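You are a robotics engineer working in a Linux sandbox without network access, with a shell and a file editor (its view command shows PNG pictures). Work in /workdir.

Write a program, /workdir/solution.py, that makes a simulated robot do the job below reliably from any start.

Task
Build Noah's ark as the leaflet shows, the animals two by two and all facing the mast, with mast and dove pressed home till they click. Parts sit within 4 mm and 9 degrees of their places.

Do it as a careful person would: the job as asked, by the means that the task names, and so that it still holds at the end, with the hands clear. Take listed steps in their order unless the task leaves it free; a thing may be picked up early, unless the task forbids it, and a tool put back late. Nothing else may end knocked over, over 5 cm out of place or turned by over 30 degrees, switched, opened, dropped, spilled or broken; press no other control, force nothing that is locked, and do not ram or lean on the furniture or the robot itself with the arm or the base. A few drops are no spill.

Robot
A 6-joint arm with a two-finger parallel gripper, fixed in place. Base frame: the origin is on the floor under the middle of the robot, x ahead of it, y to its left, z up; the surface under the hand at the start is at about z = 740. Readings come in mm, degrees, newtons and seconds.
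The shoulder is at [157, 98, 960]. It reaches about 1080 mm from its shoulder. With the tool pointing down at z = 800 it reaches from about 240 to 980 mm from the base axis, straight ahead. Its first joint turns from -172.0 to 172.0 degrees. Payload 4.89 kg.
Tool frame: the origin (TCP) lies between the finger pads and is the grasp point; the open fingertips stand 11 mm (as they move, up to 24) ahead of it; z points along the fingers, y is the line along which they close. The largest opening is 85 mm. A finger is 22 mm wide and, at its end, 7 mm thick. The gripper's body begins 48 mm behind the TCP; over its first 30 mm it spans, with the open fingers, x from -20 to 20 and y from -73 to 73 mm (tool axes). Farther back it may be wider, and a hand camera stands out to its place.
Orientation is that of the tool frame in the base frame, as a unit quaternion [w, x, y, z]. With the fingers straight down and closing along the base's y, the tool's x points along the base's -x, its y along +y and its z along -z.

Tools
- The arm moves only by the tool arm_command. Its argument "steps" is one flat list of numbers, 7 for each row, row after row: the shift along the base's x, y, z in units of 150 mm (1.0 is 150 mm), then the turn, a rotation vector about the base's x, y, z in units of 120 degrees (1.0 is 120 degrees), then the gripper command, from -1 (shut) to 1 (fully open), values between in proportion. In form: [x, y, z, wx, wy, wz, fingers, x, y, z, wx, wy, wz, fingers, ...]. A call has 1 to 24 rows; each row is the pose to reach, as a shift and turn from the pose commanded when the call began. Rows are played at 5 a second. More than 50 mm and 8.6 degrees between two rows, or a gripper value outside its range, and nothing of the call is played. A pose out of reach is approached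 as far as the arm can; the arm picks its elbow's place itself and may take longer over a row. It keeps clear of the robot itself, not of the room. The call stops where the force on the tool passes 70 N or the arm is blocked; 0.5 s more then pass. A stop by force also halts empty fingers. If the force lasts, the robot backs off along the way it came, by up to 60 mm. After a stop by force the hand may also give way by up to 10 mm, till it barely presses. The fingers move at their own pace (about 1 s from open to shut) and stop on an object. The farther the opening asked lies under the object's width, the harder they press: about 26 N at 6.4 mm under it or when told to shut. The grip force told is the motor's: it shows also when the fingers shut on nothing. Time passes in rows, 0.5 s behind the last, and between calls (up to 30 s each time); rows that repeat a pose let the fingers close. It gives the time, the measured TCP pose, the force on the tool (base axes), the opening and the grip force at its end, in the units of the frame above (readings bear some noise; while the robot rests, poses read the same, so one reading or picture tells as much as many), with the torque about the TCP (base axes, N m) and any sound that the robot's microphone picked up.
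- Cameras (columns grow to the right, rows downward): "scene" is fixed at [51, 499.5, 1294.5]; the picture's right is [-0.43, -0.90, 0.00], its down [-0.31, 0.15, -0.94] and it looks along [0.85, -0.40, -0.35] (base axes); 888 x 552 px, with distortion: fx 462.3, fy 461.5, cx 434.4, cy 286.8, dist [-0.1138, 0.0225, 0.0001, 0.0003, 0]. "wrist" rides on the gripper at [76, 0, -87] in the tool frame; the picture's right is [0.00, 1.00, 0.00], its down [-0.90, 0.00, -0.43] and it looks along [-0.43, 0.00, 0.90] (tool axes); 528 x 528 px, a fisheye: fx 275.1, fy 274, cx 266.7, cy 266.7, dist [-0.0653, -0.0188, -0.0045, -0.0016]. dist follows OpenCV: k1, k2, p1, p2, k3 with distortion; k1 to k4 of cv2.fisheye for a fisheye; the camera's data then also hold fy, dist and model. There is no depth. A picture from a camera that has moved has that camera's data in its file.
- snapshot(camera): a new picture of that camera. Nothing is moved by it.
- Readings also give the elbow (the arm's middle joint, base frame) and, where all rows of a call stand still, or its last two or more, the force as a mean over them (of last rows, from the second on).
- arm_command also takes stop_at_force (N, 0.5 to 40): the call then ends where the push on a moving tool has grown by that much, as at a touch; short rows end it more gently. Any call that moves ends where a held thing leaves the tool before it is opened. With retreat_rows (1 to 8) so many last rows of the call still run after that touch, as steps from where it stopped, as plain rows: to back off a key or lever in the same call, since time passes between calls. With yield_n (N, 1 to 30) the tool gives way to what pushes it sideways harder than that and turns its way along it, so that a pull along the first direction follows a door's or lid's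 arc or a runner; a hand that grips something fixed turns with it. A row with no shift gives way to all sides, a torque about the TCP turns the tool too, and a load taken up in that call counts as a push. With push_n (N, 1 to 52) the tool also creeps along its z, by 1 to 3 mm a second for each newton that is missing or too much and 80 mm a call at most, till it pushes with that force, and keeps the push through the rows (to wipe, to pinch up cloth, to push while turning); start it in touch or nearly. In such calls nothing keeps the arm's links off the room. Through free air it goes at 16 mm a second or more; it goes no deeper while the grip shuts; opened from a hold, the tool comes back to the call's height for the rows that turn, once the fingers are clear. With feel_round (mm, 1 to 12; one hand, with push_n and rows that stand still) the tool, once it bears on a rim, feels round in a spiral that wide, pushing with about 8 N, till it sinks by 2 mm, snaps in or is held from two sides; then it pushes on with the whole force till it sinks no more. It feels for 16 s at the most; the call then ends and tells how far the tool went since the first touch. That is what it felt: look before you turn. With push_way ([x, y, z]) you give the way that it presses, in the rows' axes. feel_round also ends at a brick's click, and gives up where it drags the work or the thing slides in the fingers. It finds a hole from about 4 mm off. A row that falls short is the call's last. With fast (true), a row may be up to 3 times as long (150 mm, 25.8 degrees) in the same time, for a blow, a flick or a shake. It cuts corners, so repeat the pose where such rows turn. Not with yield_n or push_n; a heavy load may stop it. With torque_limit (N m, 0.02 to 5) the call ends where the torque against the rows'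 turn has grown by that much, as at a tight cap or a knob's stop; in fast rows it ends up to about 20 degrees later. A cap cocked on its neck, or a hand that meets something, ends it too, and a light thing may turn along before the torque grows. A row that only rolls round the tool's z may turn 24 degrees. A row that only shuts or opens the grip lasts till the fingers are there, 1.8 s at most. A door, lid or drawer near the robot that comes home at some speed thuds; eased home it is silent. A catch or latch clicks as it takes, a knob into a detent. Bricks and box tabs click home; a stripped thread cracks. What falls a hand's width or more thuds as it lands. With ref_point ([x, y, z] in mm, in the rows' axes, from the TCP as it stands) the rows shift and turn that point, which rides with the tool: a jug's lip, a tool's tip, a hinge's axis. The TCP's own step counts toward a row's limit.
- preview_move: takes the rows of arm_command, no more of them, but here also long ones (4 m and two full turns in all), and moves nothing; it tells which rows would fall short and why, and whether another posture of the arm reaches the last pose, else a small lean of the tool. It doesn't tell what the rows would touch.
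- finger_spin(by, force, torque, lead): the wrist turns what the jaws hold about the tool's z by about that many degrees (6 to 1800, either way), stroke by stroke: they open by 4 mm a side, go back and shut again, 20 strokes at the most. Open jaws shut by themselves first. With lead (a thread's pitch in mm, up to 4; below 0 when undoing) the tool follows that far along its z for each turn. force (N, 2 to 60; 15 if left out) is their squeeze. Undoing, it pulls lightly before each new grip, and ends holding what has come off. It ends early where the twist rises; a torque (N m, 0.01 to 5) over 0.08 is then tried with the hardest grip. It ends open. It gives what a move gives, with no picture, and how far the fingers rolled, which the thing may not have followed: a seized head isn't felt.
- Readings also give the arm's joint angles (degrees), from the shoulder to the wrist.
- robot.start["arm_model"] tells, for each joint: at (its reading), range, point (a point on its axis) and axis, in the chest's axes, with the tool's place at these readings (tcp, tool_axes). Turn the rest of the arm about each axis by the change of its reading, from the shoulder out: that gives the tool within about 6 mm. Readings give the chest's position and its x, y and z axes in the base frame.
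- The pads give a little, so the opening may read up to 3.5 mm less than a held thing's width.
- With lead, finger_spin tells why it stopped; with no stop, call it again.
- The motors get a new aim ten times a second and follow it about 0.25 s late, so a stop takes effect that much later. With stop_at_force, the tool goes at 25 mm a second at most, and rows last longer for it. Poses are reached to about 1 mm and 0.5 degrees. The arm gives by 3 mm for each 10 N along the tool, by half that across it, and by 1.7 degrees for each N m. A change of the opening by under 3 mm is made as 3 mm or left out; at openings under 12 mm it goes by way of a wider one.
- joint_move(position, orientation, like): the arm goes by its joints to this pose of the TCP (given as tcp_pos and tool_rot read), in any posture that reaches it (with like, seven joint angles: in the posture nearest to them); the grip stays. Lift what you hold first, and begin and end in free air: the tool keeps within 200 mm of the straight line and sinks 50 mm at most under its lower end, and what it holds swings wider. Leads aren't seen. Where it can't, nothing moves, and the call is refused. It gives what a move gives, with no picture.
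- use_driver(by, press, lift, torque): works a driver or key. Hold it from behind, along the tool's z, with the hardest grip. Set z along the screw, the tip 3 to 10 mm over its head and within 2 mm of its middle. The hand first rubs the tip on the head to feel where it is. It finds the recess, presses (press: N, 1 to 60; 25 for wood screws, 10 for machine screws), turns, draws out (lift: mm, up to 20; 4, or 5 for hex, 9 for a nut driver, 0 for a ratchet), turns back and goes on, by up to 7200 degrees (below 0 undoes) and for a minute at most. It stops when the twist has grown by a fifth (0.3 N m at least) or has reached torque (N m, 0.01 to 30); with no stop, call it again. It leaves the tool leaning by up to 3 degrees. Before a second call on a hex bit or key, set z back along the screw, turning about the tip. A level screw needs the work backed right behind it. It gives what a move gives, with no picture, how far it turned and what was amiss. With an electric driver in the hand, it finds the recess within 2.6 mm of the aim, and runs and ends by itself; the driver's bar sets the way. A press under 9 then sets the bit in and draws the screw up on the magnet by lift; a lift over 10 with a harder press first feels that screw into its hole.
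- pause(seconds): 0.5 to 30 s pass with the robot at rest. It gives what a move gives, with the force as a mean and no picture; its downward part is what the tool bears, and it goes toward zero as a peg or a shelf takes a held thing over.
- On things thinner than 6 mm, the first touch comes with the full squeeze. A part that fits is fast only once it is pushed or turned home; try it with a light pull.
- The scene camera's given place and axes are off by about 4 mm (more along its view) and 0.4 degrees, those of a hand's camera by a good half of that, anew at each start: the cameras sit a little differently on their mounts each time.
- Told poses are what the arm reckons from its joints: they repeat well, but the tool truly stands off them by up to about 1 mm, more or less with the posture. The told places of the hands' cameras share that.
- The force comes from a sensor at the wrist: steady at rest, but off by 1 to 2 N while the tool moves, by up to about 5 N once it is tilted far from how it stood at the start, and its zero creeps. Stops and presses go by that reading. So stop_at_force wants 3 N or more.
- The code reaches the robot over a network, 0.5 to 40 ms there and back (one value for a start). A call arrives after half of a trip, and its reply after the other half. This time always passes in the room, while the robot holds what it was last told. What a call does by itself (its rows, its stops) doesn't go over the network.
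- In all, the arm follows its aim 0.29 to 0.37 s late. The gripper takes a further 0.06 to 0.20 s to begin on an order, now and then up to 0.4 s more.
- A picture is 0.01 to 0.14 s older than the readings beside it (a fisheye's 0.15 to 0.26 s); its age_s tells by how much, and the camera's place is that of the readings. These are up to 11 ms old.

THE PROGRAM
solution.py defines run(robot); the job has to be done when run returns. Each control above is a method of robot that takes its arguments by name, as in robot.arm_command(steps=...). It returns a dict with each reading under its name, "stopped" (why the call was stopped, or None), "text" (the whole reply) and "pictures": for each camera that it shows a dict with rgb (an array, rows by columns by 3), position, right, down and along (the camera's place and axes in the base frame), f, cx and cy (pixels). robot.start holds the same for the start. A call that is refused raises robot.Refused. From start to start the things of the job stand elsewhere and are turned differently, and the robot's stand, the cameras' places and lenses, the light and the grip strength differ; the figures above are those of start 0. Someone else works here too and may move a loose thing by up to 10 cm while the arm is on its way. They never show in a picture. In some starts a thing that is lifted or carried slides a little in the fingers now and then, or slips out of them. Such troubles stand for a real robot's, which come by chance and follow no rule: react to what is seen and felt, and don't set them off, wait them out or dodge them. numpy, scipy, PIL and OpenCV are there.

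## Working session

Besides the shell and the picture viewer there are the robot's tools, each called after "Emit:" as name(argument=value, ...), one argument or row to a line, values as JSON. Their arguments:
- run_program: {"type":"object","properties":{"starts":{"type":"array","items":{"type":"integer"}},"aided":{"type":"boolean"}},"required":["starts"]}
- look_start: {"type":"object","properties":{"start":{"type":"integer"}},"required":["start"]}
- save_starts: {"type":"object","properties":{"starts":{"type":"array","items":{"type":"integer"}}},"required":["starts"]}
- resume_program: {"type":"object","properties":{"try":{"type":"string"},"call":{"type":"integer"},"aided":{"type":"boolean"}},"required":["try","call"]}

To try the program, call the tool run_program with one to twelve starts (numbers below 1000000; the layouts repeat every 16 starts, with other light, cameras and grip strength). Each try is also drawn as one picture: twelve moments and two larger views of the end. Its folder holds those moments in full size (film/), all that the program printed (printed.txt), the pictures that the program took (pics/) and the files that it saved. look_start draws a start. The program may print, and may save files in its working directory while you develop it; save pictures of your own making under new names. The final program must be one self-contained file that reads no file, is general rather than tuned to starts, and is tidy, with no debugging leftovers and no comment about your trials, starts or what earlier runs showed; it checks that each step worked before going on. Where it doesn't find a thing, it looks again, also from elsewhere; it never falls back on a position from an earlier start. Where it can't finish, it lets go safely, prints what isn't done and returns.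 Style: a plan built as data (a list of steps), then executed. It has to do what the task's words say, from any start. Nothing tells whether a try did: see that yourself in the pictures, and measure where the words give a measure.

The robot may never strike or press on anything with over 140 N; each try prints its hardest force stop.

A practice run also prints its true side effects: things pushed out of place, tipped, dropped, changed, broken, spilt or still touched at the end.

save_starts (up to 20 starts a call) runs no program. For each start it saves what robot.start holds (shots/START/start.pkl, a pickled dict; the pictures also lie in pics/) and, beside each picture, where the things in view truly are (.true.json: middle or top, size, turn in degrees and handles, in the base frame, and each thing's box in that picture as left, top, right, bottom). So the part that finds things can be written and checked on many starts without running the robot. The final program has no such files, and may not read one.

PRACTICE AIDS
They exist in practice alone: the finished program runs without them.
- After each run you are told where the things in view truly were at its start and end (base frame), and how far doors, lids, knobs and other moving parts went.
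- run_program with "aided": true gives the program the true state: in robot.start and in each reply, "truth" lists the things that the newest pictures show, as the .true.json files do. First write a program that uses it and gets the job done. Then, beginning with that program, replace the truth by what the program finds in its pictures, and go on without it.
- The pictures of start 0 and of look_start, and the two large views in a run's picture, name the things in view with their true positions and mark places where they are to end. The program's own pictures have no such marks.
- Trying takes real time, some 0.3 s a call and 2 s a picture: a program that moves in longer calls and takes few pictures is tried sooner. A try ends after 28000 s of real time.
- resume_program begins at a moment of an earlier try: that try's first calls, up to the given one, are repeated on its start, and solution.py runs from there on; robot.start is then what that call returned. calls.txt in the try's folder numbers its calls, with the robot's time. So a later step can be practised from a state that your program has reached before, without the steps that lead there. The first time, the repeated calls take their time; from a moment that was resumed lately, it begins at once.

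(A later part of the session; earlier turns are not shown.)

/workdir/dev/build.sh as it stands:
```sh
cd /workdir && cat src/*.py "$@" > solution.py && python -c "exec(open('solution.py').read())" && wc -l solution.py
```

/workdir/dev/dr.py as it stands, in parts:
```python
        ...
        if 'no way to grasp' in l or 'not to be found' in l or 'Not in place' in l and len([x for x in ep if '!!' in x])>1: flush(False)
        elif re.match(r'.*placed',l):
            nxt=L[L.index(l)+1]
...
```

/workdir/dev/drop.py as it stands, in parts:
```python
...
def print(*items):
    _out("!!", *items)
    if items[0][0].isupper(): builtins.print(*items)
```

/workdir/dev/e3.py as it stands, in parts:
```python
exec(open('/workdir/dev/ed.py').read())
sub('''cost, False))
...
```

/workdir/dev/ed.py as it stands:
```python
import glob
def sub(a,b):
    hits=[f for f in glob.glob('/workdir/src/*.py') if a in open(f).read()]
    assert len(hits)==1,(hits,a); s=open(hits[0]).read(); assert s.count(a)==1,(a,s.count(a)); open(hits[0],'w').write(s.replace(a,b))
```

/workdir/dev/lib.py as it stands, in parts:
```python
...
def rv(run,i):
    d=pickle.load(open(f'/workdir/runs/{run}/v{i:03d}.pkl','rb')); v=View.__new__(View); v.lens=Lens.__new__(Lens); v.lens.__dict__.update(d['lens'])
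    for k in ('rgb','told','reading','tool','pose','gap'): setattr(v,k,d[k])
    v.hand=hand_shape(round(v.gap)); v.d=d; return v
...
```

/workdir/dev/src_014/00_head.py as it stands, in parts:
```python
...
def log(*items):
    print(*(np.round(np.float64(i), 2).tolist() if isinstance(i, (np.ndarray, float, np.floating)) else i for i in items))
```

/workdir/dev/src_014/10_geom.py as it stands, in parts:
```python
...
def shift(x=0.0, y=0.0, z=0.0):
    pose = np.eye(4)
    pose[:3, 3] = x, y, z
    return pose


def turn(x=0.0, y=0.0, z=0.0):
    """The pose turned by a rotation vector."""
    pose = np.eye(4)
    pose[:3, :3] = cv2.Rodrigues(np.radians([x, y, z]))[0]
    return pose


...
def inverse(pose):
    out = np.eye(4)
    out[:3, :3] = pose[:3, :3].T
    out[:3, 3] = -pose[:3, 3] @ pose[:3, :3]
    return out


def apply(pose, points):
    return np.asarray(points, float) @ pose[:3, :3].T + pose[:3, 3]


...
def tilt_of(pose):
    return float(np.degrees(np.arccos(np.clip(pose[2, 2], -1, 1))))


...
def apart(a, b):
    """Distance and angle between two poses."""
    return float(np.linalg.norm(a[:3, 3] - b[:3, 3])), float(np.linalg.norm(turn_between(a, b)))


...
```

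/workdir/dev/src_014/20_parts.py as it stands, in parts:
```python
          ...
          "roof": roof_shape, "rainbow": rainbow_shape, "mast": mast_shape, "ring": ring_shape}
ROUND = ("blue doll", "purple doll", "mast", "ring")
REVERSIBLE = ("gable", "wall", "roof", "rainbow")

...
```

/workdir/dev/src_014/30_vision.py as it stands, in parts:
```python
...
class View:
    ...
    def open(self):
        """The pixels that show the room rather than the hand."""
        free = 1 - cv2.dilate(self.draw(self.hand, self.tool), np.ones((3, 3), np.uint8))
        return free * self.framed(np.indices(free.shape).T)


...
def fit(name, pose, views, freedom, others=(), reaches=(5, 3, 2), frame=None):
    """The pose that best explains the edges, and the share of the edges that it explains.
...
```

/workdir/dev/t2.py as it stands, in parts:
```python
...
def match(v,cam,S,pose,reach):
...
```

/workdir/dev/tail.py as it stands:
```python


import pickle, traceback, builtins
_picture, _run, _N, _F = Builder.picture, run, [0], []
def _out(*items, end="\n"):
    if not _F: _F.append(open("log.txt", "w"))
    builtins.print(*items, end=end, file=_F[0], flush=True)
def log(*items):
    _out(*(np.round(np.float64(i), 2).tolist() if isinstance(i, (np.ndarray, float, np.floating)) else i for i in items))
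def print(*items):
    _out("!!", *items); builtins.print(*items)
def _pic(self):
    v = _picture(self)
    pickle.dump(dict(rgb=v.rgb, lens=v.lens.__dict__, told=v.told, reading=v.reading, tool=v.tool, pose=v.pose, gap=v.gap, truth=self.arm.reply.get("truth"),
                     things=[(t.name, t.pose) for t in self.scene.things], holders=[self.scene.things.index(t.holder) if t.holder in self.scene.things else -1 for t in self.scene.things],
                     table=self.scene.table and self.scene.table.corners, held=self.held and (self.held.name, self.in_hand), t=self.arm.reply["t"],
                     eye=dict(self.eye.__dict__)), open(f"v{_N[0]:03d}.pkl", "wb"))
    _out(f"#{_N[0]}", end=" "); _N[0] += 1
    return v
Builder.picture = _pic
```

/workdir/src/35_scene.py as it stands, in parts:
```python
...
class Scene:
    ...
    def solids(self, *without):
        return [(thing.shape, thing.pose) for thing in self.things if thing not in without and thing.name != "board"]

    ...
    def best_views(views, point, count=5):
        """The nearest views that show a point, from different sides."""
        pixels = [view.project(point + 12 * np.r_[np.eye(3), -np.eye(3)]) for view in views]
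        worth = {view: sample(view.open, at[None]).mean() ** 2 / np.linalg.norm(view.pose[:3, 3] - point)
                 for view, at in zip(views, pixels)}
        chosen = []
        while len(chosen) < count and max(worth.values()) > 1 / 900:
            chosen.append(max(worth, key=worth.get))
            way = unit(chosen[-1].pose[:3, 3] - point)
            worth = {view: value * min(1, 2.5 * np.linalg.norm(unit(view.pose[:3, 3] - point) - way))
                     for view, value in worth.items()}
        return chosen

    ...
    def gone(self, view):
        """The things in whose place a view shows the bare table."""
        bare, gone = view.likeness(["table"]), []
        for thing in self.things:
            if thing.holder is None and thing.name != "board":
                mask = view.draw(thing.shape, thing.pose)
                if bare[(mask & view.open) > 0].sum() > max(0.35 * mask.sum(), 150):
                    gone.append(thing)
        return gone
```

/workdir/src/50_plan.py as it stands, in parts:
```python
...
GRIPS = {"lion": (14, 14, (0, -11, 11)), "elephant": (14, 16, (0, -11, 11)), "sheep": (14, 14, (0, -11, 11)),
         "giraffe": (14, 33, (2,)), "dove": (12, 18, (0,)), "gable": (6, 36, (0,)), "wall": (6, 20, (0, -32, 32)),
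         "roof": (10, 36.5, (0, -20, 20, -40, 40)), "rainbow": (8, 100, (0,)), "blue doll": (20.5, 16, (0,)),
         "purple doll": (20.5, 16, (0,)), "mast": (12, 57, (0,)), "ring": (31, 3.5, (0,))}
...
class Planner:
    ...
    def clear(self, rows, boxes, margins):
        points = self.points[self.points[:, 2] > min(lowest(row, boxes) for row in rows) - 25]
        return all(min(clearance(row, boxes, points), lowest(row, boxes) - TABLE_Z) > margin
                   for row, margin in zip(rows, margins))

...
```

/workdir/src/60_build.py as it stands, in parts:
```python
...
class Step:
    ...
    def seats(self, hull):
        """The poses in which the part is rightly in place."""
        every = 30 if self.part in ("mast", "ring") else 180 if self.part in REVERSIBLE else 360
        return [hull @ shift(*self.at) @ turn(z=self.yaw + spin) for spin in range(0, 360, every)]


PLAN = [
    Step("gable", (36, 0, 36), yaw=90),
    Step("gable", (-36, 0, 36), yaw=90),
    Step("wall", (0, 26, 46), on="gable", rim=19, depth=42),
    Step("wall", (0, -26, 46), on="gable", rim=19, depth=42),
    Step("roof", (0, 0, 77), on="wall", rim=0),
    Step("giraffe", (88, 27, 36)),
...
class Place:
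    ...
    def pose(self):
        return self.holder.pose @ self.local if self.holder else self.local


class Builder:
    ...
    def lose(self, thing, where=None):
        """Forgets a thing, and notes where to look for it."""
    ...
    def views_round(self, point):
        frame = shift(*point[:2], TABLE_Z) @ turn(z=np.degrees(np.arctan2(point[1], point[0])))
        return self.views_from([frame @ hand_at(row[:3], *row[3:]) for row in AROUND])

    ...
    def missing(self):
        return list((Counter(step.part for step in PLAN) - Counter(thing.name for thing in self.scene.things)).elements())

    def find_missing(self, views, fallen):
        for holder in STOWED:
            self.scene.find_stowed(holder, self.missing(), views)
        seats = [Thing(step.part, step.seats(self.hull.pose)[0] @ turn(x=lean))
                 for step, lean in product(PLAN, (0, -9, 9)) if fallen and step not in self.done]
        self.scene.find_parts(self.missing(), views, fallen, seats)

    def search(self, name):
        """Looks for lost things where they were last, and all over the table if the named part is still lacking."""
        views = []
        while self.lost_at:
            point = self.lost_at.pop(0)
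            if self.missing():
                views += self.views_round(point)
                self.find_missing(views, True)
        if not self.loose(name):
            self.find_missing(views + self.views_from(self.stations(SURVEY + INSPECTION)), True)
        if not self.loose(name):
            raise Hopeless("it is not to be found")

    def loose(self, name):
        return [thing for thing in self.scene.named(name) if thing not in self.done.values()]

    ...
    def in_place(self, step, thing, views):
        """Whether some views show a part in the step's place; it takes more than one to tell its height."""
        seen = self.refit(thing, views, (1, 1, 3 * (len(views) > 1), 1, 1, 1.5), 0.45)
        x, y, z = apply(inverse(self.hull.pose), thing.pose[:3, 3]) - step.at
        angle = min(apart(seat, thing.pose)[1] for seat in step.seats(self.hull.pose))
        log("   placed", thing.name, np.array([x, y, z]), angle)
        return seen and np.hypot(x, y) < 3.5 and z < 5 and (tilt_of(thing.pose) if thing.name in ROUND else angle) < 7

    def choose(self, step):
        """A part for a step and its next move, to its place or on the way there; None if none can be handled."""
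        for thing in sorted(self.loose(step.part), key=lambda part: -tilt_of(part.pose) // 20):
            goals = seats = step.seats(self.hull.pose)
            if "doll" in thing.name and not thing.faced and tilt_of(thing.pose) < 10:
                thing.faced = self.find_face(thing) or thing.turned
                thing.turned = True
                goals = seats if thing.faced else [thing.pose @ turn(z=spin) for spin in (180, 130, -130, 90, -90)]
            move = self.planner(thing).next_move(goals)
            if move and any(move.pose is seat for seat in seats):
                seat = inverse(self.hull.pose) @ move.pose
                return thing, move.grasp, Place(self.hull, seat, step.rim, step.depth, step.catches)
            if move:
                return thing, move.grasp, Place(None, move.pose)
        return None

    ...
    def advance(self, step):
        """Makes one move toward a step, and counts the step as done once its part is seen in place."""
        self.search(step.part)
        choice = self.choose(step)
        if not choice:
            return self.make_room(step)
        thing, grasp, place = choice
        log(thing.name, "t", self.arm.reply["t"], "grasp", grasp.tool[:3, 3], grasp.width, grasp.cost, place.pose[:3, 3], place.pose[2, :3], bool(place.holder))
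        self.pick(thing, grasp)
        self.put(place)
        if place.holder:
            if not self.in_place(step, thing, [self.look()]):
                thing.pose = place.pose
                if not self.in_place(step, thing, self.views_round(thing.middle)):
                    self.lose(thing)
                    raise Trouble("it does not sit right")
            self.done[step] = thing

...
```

View /workdir/v/a.jpg

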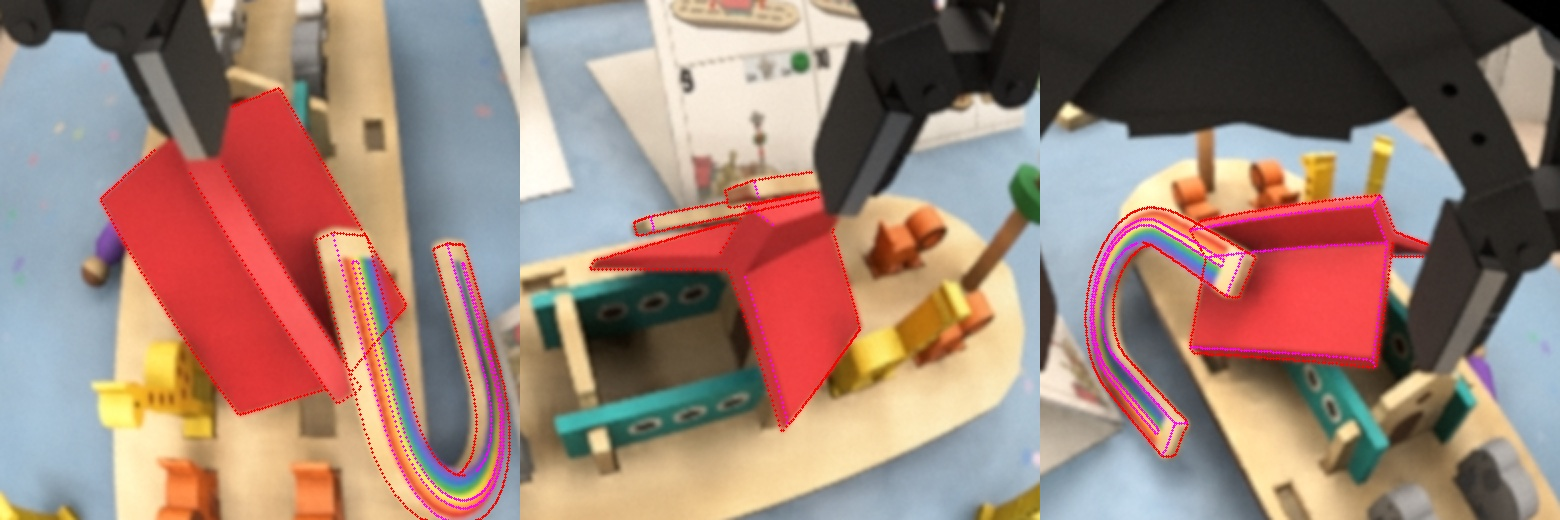

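```bash
cd /workdir && cat > /tmp/e.py <<'E'
exec(open('/workdir/dev/ed.py').read())
sub('''        while self.lost_at:
            point = self.lost_at.pop(0)
            if self.missing():
                views += self.views_round(point)
                self.find_missing(views, True)
''','''        for point in islice(self.lost_at, 5):
            if self.missing():
                views += self.views_round(point)
                for thing in self.scene.knocked(views, point):
                    self.lose(thing)
                self.find_missing(views, True)
        self.lost_at.clear()
''')
sub('''                    gone.append(thing)
        return gone
''','''                    gone.append(thing)
        return gone

    def knocked(self, views, point):
        """The parts near a point whose edges the views do not show where they were."""
        near = {thing: self.best_views(views, thing.middle, 3) for thing in self.things
                if thing.name in GRIPS and np.linalg.norm((thing.middle - point)[:2]) < 160}
        return [thing for thing, close in near.items() if len(close) > 1
                and fit(thing.name, thing.pose, close, [2] * 6, self.solids(thing))[1] < 0.25]
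''')
sub('''        while len(chosen) < count and max(worth.values()) > 1 / 900:''','''        while len(chosen) < count and max(worth.values(), default=0) > 1 / 900:''')
sub('''        return [hull @ shift(*self.at) @ turn(z=self.yaw + spin) for spin in range(0, 360, every)]
''','''        return [hull @ shift(*self.at) @ turn(z=self.yaw + spin) for spin in range(0, 360, every)]

    def is_met(self, hull, pose):
        """Whether a pose of the part is near enough to one of these."""
        x, y, z = apply(inverse(hull), pose[:3, 3]) - self.at
        angle = tilt_of(pose) if self.part in FACELESS else min(apart(seat, pose)[1] for seat in self.seats(hull))
        if np.hypot(x, y) < 15: log("   placed", self.part, np.array([x, y, z]), angle)
        return np.hypot(x, y) < 3.5 and abs(z) < 5 and angle < 7
''')
sub('''every = 30 if self.part in ("mast", "ring") else''','''every = 30 if self.part in FACELESS else''')
sub('''ROUND = ("blue doll", "purple doll", "mast", "ring")
''','''DOLLS, FACELESS = ("blue doll", "purple doll"), ("mast", "ring")
ROUND = DOLLS + FACELESS
''')
sub('''        x, y, z = apply(inverse(self.hull.pose), thing.pose[:3, 3]) - step.at
        angle = min(apart(seat, thing.pose)[1] for seat in step.seats(self.hull.pose))
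        log("   placed", thing.name, np.array([x, y, z]), angle)
        return seen and np.hypot(x, y) < 3.5 and z < 5 and (tilt_of(thing.pose) if thing.name in ROUND else angle) < 7
''','''        return seen and step.is_met(self.hull.pose, thing.pose)
''')
sub('''if "doll" in thing.name and not''','''if thing.name in DOLLS and not''')
sub('''        self.search(step.part)
        choice''','''        self.search(step.part)
        for thing in self.loose(step.part) if step.part not in DOLLS and self.arm.catches >= step.catches else ():
            if step.is_met(self.hull.pose, thing.pose):
                self.done[step], thing.holder = thing, self.hull
                return None
        choice''')
E
python /tmp/e.py; grep -h "placed" runs/015*/log.txt | sed 's/.*placed //' | python -c "
import sys,re,collections,numpy as np
d=collections.defaultdict(list)
for l in sys.stdin:
    m=re.match(r'(.*) \[(.*)\] (.*)',l); d[m[1]].append([*map(float,m[2].split(',')),float(m[3])])
for k,v in d.items():
    v=np.array(v); print(k,len(v),'xy max',np.hypot(v[:,0],v[:,1]).max().round(1),'z',v[:,2].min(),v[:,2].max(),'ang',v[:,3].max())
"
```

```text
gable 48 xy max 1.0 z -0.16 0.53 ang 1.08
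wall 48 xy max 1.2 z -0.31 1.81 ang 1.38
roof 24 xy max 1.4 z -0.0 1.24 ang 0.64
giraffe 48 xy max 2.4 z 0.0 1.96 ang 2.38
elephant 48 xy max 1.9 z 0.0 1.06 ang 2.12
lion 48 xy max 2.1 z -0.0 1.05 ang 2.16
sheep 48 xy max 1.1 z -0.01 1.59 ang 1.39
purple doll 24 xy max 1.2 z 0.0 1.78 ang 0.63
blue doll 24 xy max 1.4 z 0.0 2.78 ang 0.98
mast 24 xy max 1.3 z -2.41 0.0 ang 0.56
ring 24 xy max 1.2 z 0.0 1.07 ang 1.3
dove 24 xy max 0.6 z -0.5 0.27 ang 1.23
rainbow 27 xy max 4.4 z -0.0 1.51 ang 3.47
```

```bash
cd /workdir && grep "placed rainbow" runs/015*/log.txt | cut -c10-100; python - <<'E'
exec(open('/workdir/dev/lib.py').read())
import os
for r in sorted(glob.glob('runs/015*')):
    n=len(glob.glob(r+'/v*.pkl')); d=rv(r[5:],n-1).d
    print(r,len(d['truth'] or []),sorted({t['name'] for t in d['truth'] or []})[:30] if r.endswith('23') else '')
E
```

```text
start23/log.txt:   placed rainbow [0.0, 0.0, 0.0] 0.0
start23/log.txt:   placed rainbow [-0.61, 0.36, 0.73] 0.21
start23/log.txt:   placed rainbow [-0.31, -0.4, 0.46] 0.53
start24/log.txt:   placed rainbow [-0.08, -2.75, 0.05] 2.55
start24/log.txt:   placed rainbow [-0.31, -0.34, 1.01] 0.49
start25/log.txt:   placed rainbow [0.06, -1.01, 0.01] 0.82
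start25/log.txt:   placed rainbow [-0.34, -0.2, 0.76] 0.29
start26/log.txt:   placed rainbow [0.06, 0.0, 0.01] 1.13
start26/log.txt:   placed rainbow [-0.37, 0.4, 0.98] 0.22
start27/log.txt:   placed rainbow [0.39, -3.56, 0.07] 2.74
start27/log.txt:   placed rainbow [-0.59, 0.28, 0.76] 0.15
start27/log.txt:   placed rainbow [-0.46, -0.13, 0.88] 0.26
start28/log.txt:   placed rainbow [-0.2, -2.1, 0.03] 1.8
start28/log.txt:   placed rainbow [-0.62, -0.77, 0.77] 0.4
start29/log.txt:   placed rainbow [-0.25, -1.87, 0.03] 1.78
start29/log.txt:   placed rainbow [-0.38, 0.07, 0.55] 0.36
start30/log.txt:   placed rainbow [-0.12, 1.06, 0.0] 2.46
start30/log.txt:   placed rainbow [-0.35, -0.55, 1.51] 0.35
start31/log.txt:   placed rainbow [-0.04, 0.64, 0.0] 1.81
start31/log.txt:   placed rainbow [-0.47, -0.95, 0.75] 0.41
start32/log.txt:   placed rainbow [0.58, -4.33, 0.11] 3.47
start32/log.txt:   placed rainbow [-0.81, -0.37, 0.76] 0.26
start32/log.txt:   placed rainbow [-0.32, -0.81, 1.16] 0.08
start33/log.txt:   placed rainbow [0.22, 0.97, -0.0] 1.01
start33/log.txt:   placed rainbow [0.17, -0.25, 0.46] 0.59
start34/log.txt:   placed rainbow [0.0, 0.58, -0.0] 0.45
start34/log.txt:   placed rainbow [-0.62, -0.07, 0.64] 0.32
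runs/015_start23 16 ['ark hull', 'blue peg doll', 'cabin gable', 'cabin roof', 'cabin wall', 'purple peg doll', 'wooden elephant', 'wooden giraffe', 'wooden lion', 'wooden sheep']
runs/015_start24 16 
runs/015_start25 16 
runs/015_start26 16 
runs/015_start27 16 
runs/015_start28 16 
runs/015_start29 16 
runs/015_start30 16 
runs/015_start31 16 
runs/015_start32 16 
runs/015_start33 16 
runs/015_start34 16 
```

```bash
cd /workdir && sh dev/build.sh dev/tail.py dev/drop.py
```

```text
2036 solution.py
```

Emit:
run_program(
  starts=[35,36,37,38,39,40],
  aided=true,
)

```text
start 35: the program ran to its end; ended at 1294 s after 666 calls; force stops 0; side effects: none; picture: runs/016_start35/film.png
truly, at the start (base frame, mm): ark hull middle [656.0, 327.0, 763.0], turned -47.0 degrees; cabin gable middle [262.0, 431.0, 782.0], turned -45.0 degrees; cabin wall middle [300.0, 470.0, 764.0], turned -45.0 degrees; cabin gable middle [339.0, 509.0, 782.0], turned -45.0 degrees; cabin wall middle [378.0, 548.0, 764.0], turned -45.0 degrees; cabin roof middle [847.0, 48.0, 766.0], turned -35.0 degrees; wooden sheep middle [278.0, 599.0, 760.0], turned 12.0 degrees; wooden giraffe middle [468.0, 672.0, 782.0], turned -118.0 degrees; wooden lion middle [581.0, 217.0, 764.0], turned 145.0 degrees; wooden elephant middle [648.0, 37.0, 764.0], turned -147.0 degrees; wooden lion middle [390.0, 398.0, 764.0], turned -47.0 degrees; wooden elephant middle [312.0, 339.0, 764.0], turned 54.0 degrees; wooden sheep middle [473.0, 285.0, 760.0], turned -169.0 degrees; wooden giraffe middle [444.0, 212.0, 782.0], turned -67.0 degrees; blue peg doll middle [539.0, 278.0, 767.0], turned 54.0 degrees; purple peg doll middle [618.0, -27.0, 767.0], turned -12.0 degrees
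truly, at the end (base frame, mm): ark hull middle [656.0, 327.0, 763.0], turned -47.0 degrees; cabin gable middle [631.0, 354.0, 813.0], turned 43.0 degrees; cabin wall middle [674.0, 345.0, 805.0], turned -47.0 degrees; cabin wall middle [637.0, 309.0, 805.0], turned -47.0 degrees; cabin roof middle [656.0, 327.0, 843.0], turned 133.0 degrees; wooden sheep middle [540.0, 411.0, 796.0], turned -47.0 degrees; wooden giraffe middle [742.0, 284.0, 818.0], turned -47.0 degrees; wooden lion middle [771.0, 243.0, 800.0], turned -47.0 degrees; wooden elephant middle [616.0, 410.0, 800.0], turned -47.0 degrees; wooden lion middle [732.0, 205.0, 800.0], turned -47.0 degrees; wooden elephant middle [576.0, 373.0, 800.0], turned -47.0 degrees; wooden sheep middle [580.0, 447.0, 796.0], turned -47.0 degrees; wooden giraffe middle [697.0, 243.0, 818.0], turned -47.0 degrees; blue peg doll middle [512.0, 450.0, 803.0], turned -44.0 degrees; purple peg doll middle [544.0, 478.0, 803.0], turned -88.0 degrees; lookout ring middle [783.0, 191.0, 866.0], turned 90.0 degrees
The ark is built.

start 36: the program ran to its end; ended at 2328 s after 1091 calls; force stops 0; side effects: none; picture: runs/016_start36/film.png
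truly, at the start (base frame, mm): ark hull middle [639.0, 350.0, 763.0], turned -45.0 degrees; cabin gable middle [205.0, 480.0, 782.0], turned -59.0 degrees; cabin wall middle [252.0, 509.0, 764.0], turned -59.0 degrees; cabin gable middle [299.0, 538.0, 782.0], turned -59.0 degrees; cabin wall middle [346.0, 566.0, 764.0], turned -59.0 degrees; cabin roof middle [950.0, 50.0, 766.0], turned -113.0 degrees; wooden sheep middle [469.0, 244.0, 760.0], turned -57.0 degrees; wooden giraffe middle [548.0, 612.0, 782.0], turned -43.0 degrees; wooden lion middle [675.0, 96.0, 764.0], turned -6.0 degrees; wooden elephant middle [391.0, 330.0, 764.0], turned 34.0 degrees; wooden lion middle [446.0, 194.0, 764.0], turned -134.0 degrees; wooden elephant middle [572.0, 257.0, 764.0], turned -60.0 degrees; wooden sheep middle [741.0, -66.0, 760.0], turned 99.0 degrees; wooden giraffe middle [644.0, 159.0, 782.0], turned -67.0 degrees; blue peg doll middle [727.0, -129.0, 767.0], turned -87.0 degrees; purple peg doll middle [783.0, 107.0, 767.0], turned 25.0 degrees
truly, at the end (base frame, mm): ark hull middle [651.0, 356.0, 763.0], turned -45.0 degrees; cabin gable middle [625.0, 382.0, 813.0], turned -135.0 degrees; cabin wall middle [669.0, 374.0, 805.0], turned -45.0 degrees; cabin wall middle [633.0, 338.0, 805.0], turned 135.0 degrees; cabin roof middle [652.0, 355.0, 843.0], turned 135.0 degrees; wooden sheep middle [571.0, 474.0, 796.0], turned -45.0 degrees; wooden giraffe middle [700.0, 277.0, 818.0], turned -45.0 degrees; wooden lion middle [769.0, 275.0, 800.0], turned -45.0 degrees; wooden elephant middle [608.0, 437.0, 800.0], turned -45.0 degrees; wooden lion middle [730.0, 236.0, 800.0], turned -45.0 degrees; wooden elephant middle [569.0, 399.0, 800.0], turned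 -45.0 degrees; wooden sheep middle [533.0, 436.0, 796.0], turned -45.0 degrees; wooden giraffe middle [734.0, 310.0, 818.0], turned -46.0 degrees; blue peg doll middle [504.0, 473.0, 803.0], turned -47.0 degrees; purple peg doll middle [533.0, 503.0, 803.0], turned -45.0 degrees; lookout ring middle [782.0, 223.0, 866.0], turned 145.0 degrees
Not in place: gable, gable, wall, rainbow

start 37: the program ran to its end; ended at 1240 s after 637 calls; force stops 0; side effects: ark lion0 on the floor; picture: runs/016_start37/film.png
truly, at the start (base frame, mm): ark hull middle [754.0, 369.0, 763.0], turned -43.0 degrees; cabin gable middle [345.0, 428.0, 782.0], turned -45.0 degrees; cabin wall middle [384.0, 467.0, 764.0], turned -45.0 degrees; cabin gable middle [422.0, 506.0, 782.0], turned -45.0 degrees; cabin wall middle [461.0, 545.0, 764.0], turned -45.0 degrees; cabin roof middle [978.0, 147.0, 766.0], turned -36.0 degrees; wooden sheep middle [616.0, 251.0, 760.0], turned 92.0 degrees; wooden giraffe middle [587.0, 588.0, 782.0], turned 111.0 degrees; wooden lion middle [494.0, 412.0, 764.0], turned -3.0 degrees; wooden elephant middle [528.0, 254.0, 764.0], turned 32.0 degrees; wooden lion middle [670.0, 279.0, 764.0], turned -45.0 degrees; wooden elephant middle [700.0, 175.0, 764.0], turned -149.0 degrees; wooden sheep middle [887.0, -113.0, 760.0], turned -43.0 degrees; wooden giraffe middle [749.0, 127.0, 782.0], turned -24.0 degrees; blue peg doll middle [696.0, 114.0, 767.0], turned -113.0 degrees; purple peg doll middle [834.0, 128.0, 767.0], turned -6.0 degrees
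truly, at the end (base frame, mm): ark hull middle [754.0, 368.0, 763.0], turned -42.0 degrees; cabin wall middle [770.0, 388.0, 805.0], turned -42.0 degrees; cabin gable middle [727.0, 393.0, 813.0], turned 48.0 degrees; cabin wall middle [735.0, 349.0, 805.0], turned -43.0 degrees; cabin roof middle [753.0, 368.0, 843.0], turned 137.0 degrees; wooden sheep middle [668.0, 482.0, 796.0], turned -43.0 degrees; wooden giraffe middle [838.0, 327.0, 818.0], turned -42.0 degrees; wooden lion middle [398.0, -963.0, 7.0], turned -74.0 degrees; wooden elephant middle [707.0, 447.0, 800.0], turned -42.0 degrees; wooden lion middle [876.0, 293.0, 800.0], turned -43.0 degrees; wooden elephant middle [671.0, 407.0, 800.0], turned -42.0 degrees; wooden sheep middle [633.0, 443.0, 796.0], turned -42.0 degrees; wooden giraffe middle [802.0, 287.0, 818.0], turned -42.0 degrees; blue peg doll middle [601.0, 478.0, 803.0], turned -42.0 degrees; purple peg doll middle [629.0, 509.0, 803.0], turned -44.0 degrees; lookout ring middle [891.0, 242.0, 866.0], turned 123.0 degrees
Not in place: lion

start 38: the program ran to its end; ended at 1204 s after 606 calls; force stops 0; side effects: none; picture: runs/016_start38/film.png
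truly, at the start (base frame, mm): ark hull middle [714.0, 467.0, 763.0], turned -45.0 degrees; cabin gable middle [338.0, 627.0, 782.0], turned -46.0 degrees; cabin wall middle [378.0, 665.0, 764.0], turned -46.0 degrees; cabin gable middle [417.0, 703.0, 782.0], turned -46.0 degrees; cabin wall middle [457.0, 741.0, 764.0], turned -46.0 degrees; cabin roof middle [1051.0, 141.0, 766.0], turned 156.0 degrees; wooden sheep middle [690.0, 659.0, 760.0], turned 76.0 degrees; wooden giraffe middle [499.0, 490.0, 782.0], turned 155.0 degrees; wooden lion middle [689.0, 202.0, 764.0], turned -39.0 degrees; wooden elephant middle [593.0, 333.0, 764.0], turned -49.0 degrees; wooden lion middle [613.0, 388.0, 764.0], turned 79.0 degrees; wooden elephant middle [933.0, 277.0, 764.0], turned -95.0 degrees; wooden sheep middle [651.0, 294.0, 760.0], turned 25.0 degrees; wooden giraffe middle [718.0, 254.0, 782.0], turned 173.0 degrees; blue peg doll middle [770.0, 131.0, 767.0], turned -54.0 degrees; purple peg doll middle [890.0, 208.0, 767.0], turned 130.0 degrees
truly, at the end (base frame, mm): ark hull middle [714.0, 466.0, 763.0], turned -45.0 degrees; cabin gable middle [689.0, 492.0, 813.0], turned -135.0 degrees; cabin wall middle [732.0, 485.0, 805.0], turned -45.0 degrees; cabin gable middle [739.0, 442.0, 813.0], turned 45.0 degrees; cabin wall middle [696.0, 449.0, 805.0], turned -45.0 degrees; cabin roof middle [714.0, 467.0, 843.0], turned -45.0 degrees; wooden sheep middle [596.0, 546.0, 796.0], turned -45.0 degrees; wooden giraffe middle [758.0, 384.0, 818.0], turned -45.0 degrees; wooden lion middle [795.0, 348.0, 800.0], turned -45.0 degrees; wooden elephant middle [633.0, 509.0, 800.0], turned -45.0 degrees; wooden lion middle [833.0, 386.0, 800.0], turned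 -45.0 degrees; wooden elephant middle [671.0, 548.0, 800.0], turned -45.0 degrees; wooden sheep middle [634.0, 584.0, 796.0], turned -45.0 degrees; wooden giraffe middle [797.0, 422.0, 818.0], turned -45.0 degrees; blue peg doll middle [567.0, 583.0, 803.0], turned -39.0 degrees; purple peg doll middle [596.0, 613.0, 803.0], turned -46.0 degrees
Not in place: gable

start 39: the program crashed; ended at 394 s after 206 calls; force stops 0; side effects: none; picture: runs/016_start39/film.png
truly, at the start (base frame, mm): ark hull middle [679.0, 291.0, 763.0], turned -45.0 degrees; cabin gable middle [278.0, 451.0, 782.0], turned -53.0 degrees; cabin wall middle [322.0, 483.0, 764.0], turned -53.0 degrees; cabin gable middle [366.0, 516.0, 782.0], turned -53.0 degrees; cabin wall middle [410.0, 549.0, 764.0], turned -53.0 degrees; cabin roof middle [1017.0, -18.0, 766.0], turned -50.0 degrees; wooden sheep middle [422.0, 232.0, 760.0], turned -84.0 degrees; wooden giraffe middle [396.0, 371.0, 782.0], turned 147.0 degrees; wooden lion middle [499.0, 265.0, 764.0], turned -142.0 degrees; wooden elephant middle [547.0, 120.0, 764.0], turned -82.0 degrees; wooden lion middle [579.0, 229.0, 764.0], turned 14.0 degrees; wooden elephant middle [714.0, 74.0, 764.0], turned -10.0 degrees; wooden sheep middle [616.0, 66.0, 760.0], turned 147.0 degrees; wooden giraffe middle [678.0, 9.0, 782.0], turned -179.0 degrees; blue peg doll middle [885.0, -161.0, 767.0], turned 28.0 degrees; purple peg doll middle [803.0, -183.0, 767.0], turned 72.0 degrees
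truly, at the end (base frame, mm): ark hull middle [679.0, 291.0, 763.0], turned -45.0 degrees; cabin gable middle [704.0, 265.0, 813.0], turned 45.0 degrees; cabin wall middle [697.0, 310.0, 805.0], turned -45.0 degrees; cabin gable middle [653.0, 316.0, 813.0], turned 45.0 degrees; cabin wall middle [660.0, 272.0, 805.0], turned 135.0 degrees; cabin roof middle [1015.0, -21.0, 766.0], turned -50.0 degrees; wooden sheep middle [422.0, 232.0, 760.0], turned -84.0 degrees; wooden giraffe middle [396.0, 371.0, 782.0], turned 147.0 degrees; wooden lion middle [499.0, 265.0, 764.0], turned -142.0 degrees; wooden elephant middle [547.0, 120.0, 764.0], turned -82.0 degrees; wooden lion middle [579.0, 229.0, 764.0], turned 14.0 degrees; wooden elephant middle [714.0, 74.0, 764.0], turned -10.0 degrees; wooden sheep middle [616.0, 66.0, 760.0], turned 147.0 degrees; wooden giraffe middle [678.0, 9.0, 782.0], turned -179.0 degrees; blue peg doll middle [885.0, -161.0, 767.0], turned 28.0 degrees; purple peg doll middle [803.0, -183.0, 767.0], turned 72.0 degrees
Traceback (most recent call last):
  File "solution.py", line 1978, in run
    builder.work_through()
    ~~~~~~~~~~~~~~~~~~~~^^
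  File "solution.py", line 1952, in work_through
    self.advance(step)
    ~~~~~~~~~~~~^^^^^^
  File "solution.py", line 1922, in advance
    self.search(step.part)
    ~~~~~~~~~~~^^^^^^^^^^^
  File "solution.py", line 1679, in search
    self.find_missing(views, True)
    ~~~~~~~~~~~~~~~~~^^^^^^^^^^^^^
  File "solution.py", line 1669, in find_missing
    self.scene.find_parts(self.missing(), views, fallen, seats)
    ~~~~~~~~~~~~~~~~~~~~~^^^^^^^^^^^^^^^^^^^^^^^^^^^^^^^^^^^^^^
  File "solution.py", line 949, in find_parts
    for point in chain(islice(self.peaks(views, list(images.values()), heights, where), len(wanted) + 4), hints):
                 ~~~~~^^^^^^^^^^^^^^^^^^^^^^^^^^^^^^^^^^^^^^^^^^^^^^^^^^^^^^^^^^^^^^^^^^^^^^^^^^^^^^^^^^^^^^^^^^
  File "solution.py", line 813, in peaks
    seen = np.array([cv2.GaussianBlur(self.mosaic(views, images, height), (0, 0), 0.7) for height in heights])
                     ~~~~~~~~~~~~~~~~^^^^^^^^^^^^^^^^^^^^^^^^^^^^^^^^^^^^^^^^^^^^^^^^^
cv2.error: OpenCV(4.12.0) :-1: error: (-5:Bad argument) in function 'GaussianBlur'
> Overload resolution failed:
>  - src is not a numpy array, neither a scalar
>  - Expected Ptr<cv::UMat> for argument 'src'

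start 40: the program ran to its end; ended at 3203 s after 1485 calls; force stops 0; side effects: none; picture: runs/016_start40/film.png
truly, at the start (base frame, mm): ark hull middle [794.0, -65.0, 763.0], turned -90.0 degrees; cabin gable middle [640.0, 267.0, 782.0], turned -72.0 degrees; cabin wall middle [692.0, 284.0, 764.0], turned -72.0 degrees; cabin gable middle [744.0, 301.0, 782.0], turned -72.0 degrees; cabin wall middle [797.0, 318.0, 764.0], turned -72.0 degrees; cabin roof middle [800.0, -386.0, 766.0], turned -52.0 degrees; wooden sheep middle [613.0, -65.0, 760.0], turned 71.0 degrees; wooden giraffe middle [547.0, 93.0, 782.0], turned -133.0 degrees; wooden lion middle [649.0, 32.0, 764.0], turned -44.0 degrees; wooden elephant middle [906.0, 91.0, 764.0], turned 25.0 degrees; wooden lion middle [668.0, -292.0, 764.0], turned 5.0 degrees; wooden elephant middle [621.0, -222.0, 764.0], turned 128.0 degrees; wooden sheep middle [573.0, -161.0, 760.0], turned -148.0 degrees; wooden giraffe middle [628.0, 90.0, 782.0], turned 132.0 degrees; blue peg doll middle [788.0, -493.0, 767.0], turned -50.0 degrees; purple peg doll middle [530.0, -335.0, 767.0], turned -176.0 degrees
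truly, at the end (base frame, mm): ark hull middle [794.0, -64.0, 763.0], turned -90.0 degrees; cabin gable middle [794.0, -29.0, 813.0], turned 0.0 degrees; cabin wall middle [820.0, -66.0, 805.0], turned -90.0 degrees; cabin gable middle [794.0, -101.0, 813.0], turned 0.0 degrees; cabin wall middle [768.0, -65.0, 805.0], turned -90.0 degrees; cabin roof middle [794.0, -63.0, 844.0], turned 90.0 degrees; wooden sheep middle [768.0, 76.0, 796.0], turned -90.0 degrees; wooden giraffe middle [820.0, -155.0, 818.0], turned -90.0 degrees; wooden lion middle [819.0, -205.0, 800.0], turned -90.0 degrees; wooden elephant middle [768.0, 24.0, 800.0], turned -90.0 degrees; wooden lion middle [766.0, -205.0, 800.0], turned -90.0 degrees; wooden elephant middle [821.0, 23.0, 800.0], turned -90.0 degrees; wooden sheep middle [822.0, 75.0, 796.0], turned -90.0 degrees; wooden giraffe middle [766.0, -154.0, 818.0], turned -90.0 degrees; blue peg doll middle [774.0, 122.0, 803.0], turned -88.0 degrees; purple peg doll middle [816.0, 123.0, 803.0], turned -89.0 degrees
Not in place: gable
```

```bash
cd /workdir; python dev/dr.py 016 | cut -c1-900
```

```text
== 016_start35
recovered: gable giraffe giraffe elephant lion lion purple doll ring
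== 016_start36
OK  gable:w6c0->SEAT | #16 | LOST gable [347,433,841] | #17 .. | found gable [238,506,783] -58 [-0.01,-0.89,0.45] 0.85 | gable:w76c8->[285,690,740][0,0,1] | #20 | #21 | gable:w6c0->SEAT | #22 LOST gable [285,690,777] | #23 | #24 | placed gable [0.32,-0.03,0] 0.44 | #25 .. | found gable [298,667,743] -150 [0,-1,0] 0.97 | gable:w76c7->[323,683,743][0,-1,0] | #28 | #29 | gable:w76c13->[285,690,740][0,0,1] | #30 | #31 | gable:w6c0->SEAT | #32 LOST gable [285,690,777] | !! gable: it is not where it was seen | #33 .. | found gable [266,723,744] 30 [0.01,-1,0.02] 0.94 | gable:w76c13->[285,690,740][0,0,1] | #36 | #37 | gable:w6c0->SEAT | #38 | #39 | #40 | placed gable [-0.12,-0.06,0] 0.32
OK  wall:w6c10->[300,700,740][0,0,1] | #44 | #45 | wall:w6c0->SEAT | #46 | LOST wall [620,333,913] | #47 LOST elephant [572,258,764] | #48 .. | found wall [523,272,743] 22 [0,-1,0] 0.99 | found elephant [574,224,764] -32 [0,0,1] 0.93 | wall:w39c9->[370,393,743][0,-1,0] | #50 | #51 | wall:w39c14->[400,415,790][1,0,0] | #52 | STOP stopped in row 12: the held thing left the tool; the commanded pose is now the measured one 0 None | LOST wall [389,411,811] | #53 .. | wall:w6c10->[305,705,740][0,0,1] | #56 | LOST wall [345,566,765] | !! wall: the fingers missed it | #57 .. | found wall [371,444,743] -124 [0,-1,0] 0.99 | wall:w39c7->[375,390,743][0,-1,0] | #60 | #61 | wall:w39c13->[402,410,790][-1,0,0] | #62 | #63 | wall:w6c7->[365,405,740][0,0,1] | #64 LOST elephant [574,224,764] | #65 | #66 .. found elephant [574,224,764] -32 [0,0,1] 0.9 | wall:w6c0->SEAT | #69 | #70 | #71 | placed wall [-0.5
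FAIL  roof:w10c0->SEAT | #72 | LOST roof [644,354,882] | #73 .. LOST wall [662,373,806] | LOST gable [670,328,813] | LOST gable [618,378,813] | found roof [642,355,844] -44 [0,0,1] 0.97 | found wall [661,373,806] 136 [0,0,1] 0.6 | #76 .. | #79 .. | #82 .. | placed roof [-2,-0.15,0.93] 0.34 | #85 .. | found gable [975,630,735] 66 [-0.4,-0.91,0.12] 0.65 | found gable [1004,652,710] -88 [0.32,0.91,0.26] 0.63 | in the way [] | !! gable: there is no way to grasp it
FAIL  in the way [] | !! gable: there is no way to grasp it
OK  sheep:w14c0->SEAT | #137 | STOP stopped in row 6: the held thing left the tool; the commanded pose is now the measured one 0 None | LOST sheep [742,-66,780] | #138 .. found sheep [756,-160,759] -77 [0.04,0,-1] 0.91 | sheep:w36c10->[574,202,747][0,-1,0] | #141 | STOP stopped in row 23: the held thing left the tool; the commanded pose is now the measured one 0 thud | LOST sheep [573,202,852] | #142 .. found sheep [598,137,747] 19 [0,-1,0] 0.94 | sheep:w42c9->[594,141,740][0,0,1] | #145 | #146 | sheep:w14c0->SEAT | #147 | #148 | #149 | placed sheep [-0.25,-0.23,0.02] 0.73
OK  rainbow:w8c0->SEAT | #186 | LOST rainbow [535,530,887] | #187 .. | found rainbow [476,639,744] -72 [0,-1,0] 0.95 | rainbow:w21c9->[385,442,744][0,-1,0] | #190 | #191 | rainbow:w21c15->[405,390,740][0,0,1] | #192 | #193 | rainbow:w8c0->SEAT | #194 LOST rainbow [405,390,802] | !! rainbow: it is not where it was seen | #195 .. | found rainbow [455,386,773] 98 [0.22,0.94,0.27] 0.92 | rainbow:w21c11->[405,390,740][0,0,1] | #198 | #199 | rainbow:w8c0->SEAT | #200 LOST rainbow [405,390,802] | !! rainbow: it is not where it was seen | #201 .. | found rainbow [441,368,744] -76 [0,-1,0] 0.97 | rainbow:w21c16->[365,420,740][0,0,1] | #204 | #205 | rainbow:w8c0->SEAT | #206 LOST rainbow [365,420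,802] | !! rainbow: it is not where it was seen | #207 .. | found rainbow [337,466,763] -150 [0,0.95,0.3] 0.91 | rainbow:w21c10->[405,390,740][0,0,1] | #210 | #211 | rainbow:w8c0->SEAT | #212 LOST rainbow 
recovered: giraffe* lion lion mast dove
== 016_start37
FAIL  lion:w14c0->SEAT | #54 | LOST lion [694,394,932] | :w14c0->SEAT | #58 | #59 | #60 | placed lion [-0.6,-0.14,0] 0.46 | #61 .. !! lion: it is not to be found
recovered: giraffe sheep blue doll ring dove rainbow
== 016_start38
FAIL  elephant:w14c0->SEAT | #50 | LOST elephant [634,510,841] | #51 .. LOST gable [741,441,813] | found elephant [575,528,809] 137 [0.09,0,-1] 0.91 | #54 .. | elephant:w36c10->[477,479,747][0,-1,0] | #57 | #58 | elephant:w42c9->[479,475,740][0,0,1] | #59 | #60 | elephant:w14c0->SEAT | #61 | #62 | #63 | placed elephant [-1.4,-0.82,0.04] 2.1 | #64 .. | !! gable: it is not to be found
recovered: gable sheep ring
== 016_start39
recovered: gable wall
== 016_start40
OK  gable:w6c0->SEAT | #16 | LOST gable [794,-101,841] | #17 .. | found gable [768,-95,789] 171 [0,-1,0] 0.92 | gable:w76c13->[650,-110,740][0,0,1] | #20 | #21 | gable:w6c0->SEAT | #22 | #23 | sounded 14 | #24 | sounded 1.1 | #25 | sounded -1.2 | #26 | sounded -4 | #27 | sounded -0.59 | #28 | sounded 0.19 | #29 | sounded 0.45 | #30 | sounded -0.64 | #31 | !! gable: it does not go home | #32 | gable:w6c0->SEAT | #33 | #34 | #35 | placed gable [0.99,0.27,0] 0.31
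FAIL  elephant:w14c0->SEAT | #80 | LOST elephant [768,23,886] | #81 .. LOST gable [794,-102,813] | found elephant [740,113,793] 136 [0,-1,0] 0.89 | #84 .. | elephant:w42c9->[611,125,740][0,0,1] | #87 | #88 | elephant:w14c0->SEAT | #89 | #90 | #91 | placed elephant [-1.4,0.95,0.02] 1.6 | #92 .. | !! gable: it is not to be found
OK  dove:w12c0->SEAT | #187 | LOST dove [792,-251,957] | #188 .. | found dove [762,-249,795] -9 [-0.1,0.98,-0.15] 0.77 | in the way ['lion'] | #191 | #192 | dove:w41c6->[691,-313,752][-0.1,0.98,-0.15] | #193 | #194 | LOST dove [693,-313,763] | #195 .. | found dove [668,-304,749] -98 [-0.1,0.98,-0.15] 0.88 | dove:w36c3->[691,-313,752][-0.1,0.98,-0.15] | #198 | #199 | dove:w36c10->[675,-325,740][0,0,1] | #200 | #201 | dove:w12c0->SEAT | #202 | #203 | #204 | placed dove [0.42,0.03,0] 0.46
OK  in the way ['giraffe'] | LOST lion [675,-95,764] | dragged [0.28,-0.5,-2.3] [0.3,-0.1,0.3] None | #205 .. | found lion [668,-96,747] 117 [0,1,0] 0.96 | in the way ['giraffe'] | LOST lion [698,-96,747] | dragged [0.49,-0.04,-0.65] [-1.5,-0.2,2.9] None | #208 .. | found lion [697,-95,747] 117 [0,1,0] 0.95 | in the way ['giraffe'] | LOST lion [712,-69,747] | dragged [0.24,0.21,-0.54] [-2.2,-2.7,6] None | #211 .. | found lion [708,-76,747] 114 [0,1,0] 0.9 | in the way ['giraffe'] | #214 | #215 | lion:w36c5->[640,-88,747][0,1,0] | #216 | #217 | lion:w44c9->[645,-75,740][0,0,1] | #218 | STOP stopped in row 12: the held thing left the tool; the commanded pose is now the measured one 0 None | LOST lion [634,-65,799] | #219 .. | found lion [694,-129,747] -104 [0,-1,0] 0.92 | lion:w36c4->[632,-116,747][0,-1,0] | #222 | #223 | lion:w44c9->[610,-120,740][0,0,1] | #224 | #225 | lion:w14c2.9->SEAT
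OK  rainbow:w8c0->SEAT | #238 | LOST rainbow [873,186,842] | #239 .. | rainbow:w8c0->SEAT | #242 | #243 | sounded -1.7 | #244 | sounded -0.39 | #245 | sounded 0.19 | #246 | sounded 0.89 | #247 | sounded -0.97 | #248 | sounded 0.58 | #249 | sounded -0.41 | #250 | sounded -0.27 | #251 | !! rainbow: it does not go home | #252 | sounded -4 | #253 | sounded 0.85 | #254 | sounded -0.82 | #255 | sounded 0.28 | #256 | sounded -0.2 | #257 | sounded 0.35 | #258 | sounded -0.19 | #259 | sounded 0.57 | #260 | #261 | rainbow:w8c0->SEAT | #262 | #263 | #264 | placed rainbow [0.14,1.2,0.01] 1.1
recovered: gable giraffe giraffe purple doll blue doll mast ring
39 5
```

```bash
cd /workdir && f() { sed -n "/^#$2 /,/^#$3 /p" runs/$1/log.txt | cut -c1-160; echo; }; grep -n "placed giraffe\|found giraffe" runs/016_start35/log.txt | cut -c1-140; grep -A22 -m1 "DROPPED purple" runs/016_start35/log.txt | grep -v "refit\|grip\|feel" | cut -c1-140;  grep -n "eyes" runs/016_start35/log.txt; echo; tail -12 runs/016_start39/log.txt | cut -c1-160; echo; f 016_start36 191 194; f 016_start36 198 200;  f 016_start36 20 22; f 016_start36 30 32
```

```text
22:  found giraffe [443.19, 212.34, 782.01] -67.13 [0.0, -0.0, 1.0] 0.85
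23:  found giraffe [468.06, 672.55, 781.99] -117.88 [0.0, -0.0, 1.0] 0.84
90:#38 #39 #40   found giraffe [731.27, 282.33, 793.06] -58.45 [-0.0, -1.0, -0.0] 0.96
106:   placed giraffe [-1.84, 0.14, 0.1] 1.9
113:#49 #50 #51   found giraffe [711.82, 239.6, 793.07] -7.5 [-0.0, -1.0, -0.0] 0.94
129:   placed giraffe [-1.7, 0.14, 0.1] 1.77
349:   placed giraffe [-0.41, 2.41, -1.04] 1.46
351:   placed giraffe [-0.85, -0.39, 1.32] 1.11
DROPPED purple doll 16 19
LOST purple doll [543.51, 477.93, 841.06]
!! purple doll: it is not in the fingers
#94 #95 #96   found purple doll [544.12, 483.16, 805.91] -12.08 [0.01, -0.21, 0.98] 0.84
purple doll t 968.5 grasp [-0.0, 0.0, 40.32] 20.5 0.0 [543.59, 478.0, 776.2] [-0.0, -0.0, 1.0] True
#98    in hand 0.13 0.78 [0.78, -0.23, 0.87] [0.19, 1.09, -0.01] 0.79 False
   pushed 8 [1.2, 0.5, 6.7] [543.9, 478.8, 817.7] None
   pushed 1.5 [-0.2, 0.3, 1.4] [543.8, 478.2, 817.8] None
   ease [0.12, 0.99, 2.2] [0.33, -0.33, 1.67] [0.03, 0.26, -0.09]
   placed purple doll [0.94, -1.04, 0.0] 0.56
   eyes 0 0.02 213.02
   eyes 70 0.04 -80.98
   eyes 135 0.01 12.02
   eyes -70 0.03 156.02
218:   eyes 0 0.04 157.65
220:   eyes 70 0.02 208.65
222:   eyes 135 0.22 349.65
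242:   eyes 0 0.02 213.02
244:   eyes 70 0.04 -80.98
246:   eyes 135 0.01 12.02
248:   eyes -70 0.03 156.02
250:   eyes -135 0.18 51.02

#40    in hand 1.52 0.95 [0.23, -0.31, 0.64] [-0.01, 1.05, 0.16] 0.95 False
   refit hull [-0.1, 0.22, 0.0] [-0.0, -0.0, 0.01] 0.96
   feel 0 0 True [-0.5, 0.2, 1.0] [0.24, -0.12, 0.08]
#41    refit wall [0.41, -0.12, 0.0] [0.05, -0.32, 0.05] 1.0
   placed wall [0.41, -0.12, 0.0] 0.33
roof t 372.9 grasp [6.13, 0.0, 63.35] 10 3.12 [677.79, 290.63, 817.0] [-0.0, -0.0, 1.0] True
#42    refit roof [0.04, -0.12, 0.0] [0.0, 0.0, 0.13] 0.98
   grip 10.0 10 [-0.56, -0.4, 2.19] [-0.14, 0.03, -0.08]
   heard thud 0
DROPPED roof 2 35
LOST roof [1015.79, -17.69, 941.82]
!! roof: it is not in the fingers

#191    in hand 0.73 0.98 [-0.51, -0.32, 0.48] [0.26, 0.08, 0.25] 0.98 False
rainbow t 2037.3 grasp [-45.5, -22.13, 67.4] 21 14.69 [405.0, 390.0, 740.0] [0.0, 0.0, 1.0] False
#192    refit rainbow [0.81, -0.0, -0.31] [-0.0, -1.01, -0.0] 0.93
   grip 20.8 21 [-1.5, -1.35, -1.6] [-0.39, 0.48, 0.13]
#193    in hand 0.72 0.97 [0.54, -0.37, 0.73] [-0.07, 0.14, -0.51] 0.97 False
rainbow t 2063.3 grasp [-0.0, 0.0, 124.47] 8 0.0 [693.05, 399.24, 776.0] [-0.0, 0.0, 1.0] True
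#194 LOST rainbow [405.0, 390.0, 802.0]

#198    refit rainbow [-0.39, -0.1, 0.65] [0.05, 0.2, 0.06] 0.98
   grip 22.0 21 [-0.62, -0.21, 2.25] [-0.12, -0.04, 0.13]
#199    in hand 2.88 0.91 [0.56, 0.17, 1.23] [-1.95, 0.06, 0.53] 0.96 False
rainbow t 2126.5 grasp [-0.0, 0.0, 124.47] 8 0.0 [693.05, 399.24, 776.0] [-0.0, 0.0, 1.0] True
#200 LOST rainbow [405.0, 390.0, 802.0]

#20    refit gable [0.58, 0.13, 0.27] [0.0, 0.05, -0.03] 0.89
   grip 76.0 76 [0.08, 0.66, 1.27] [-0.45, -0.19, -0.36]
#21    in hand -5.6 0.27 [3.97, -0.15, -12.44] [0.03, -2.68, -0.27] 0.71 True
gable t 169.3 grasp [-0.0, 0.0, 60.44] 6 0.0 [664.48, 326.2, 775.93] [0.0, 0.0, 1.0] True
#22 LOST gable [285.0, 690.0, 776.9]

#30    refit gable [0.25, -0.0, 1.04] [0.0, 0.22, 0.0] 0.89
   grip 76.0 76 [1.35, 1.24, 0.97] [0.49, -0.14, -0.27]
#31    in hand 0.03 0.83 [-0.02, -0.19, -0.63] [0.12, 1.83, 0.17] 0.86 False
gable t 291.4 grasp [-0.0, 0.0, 60.44] 6 0.0 [613.38, 376.79, 776.07] [0.0, 0.0, 1.0] True
#32 LOST gable [285.0, 690.0, 776.9]
```

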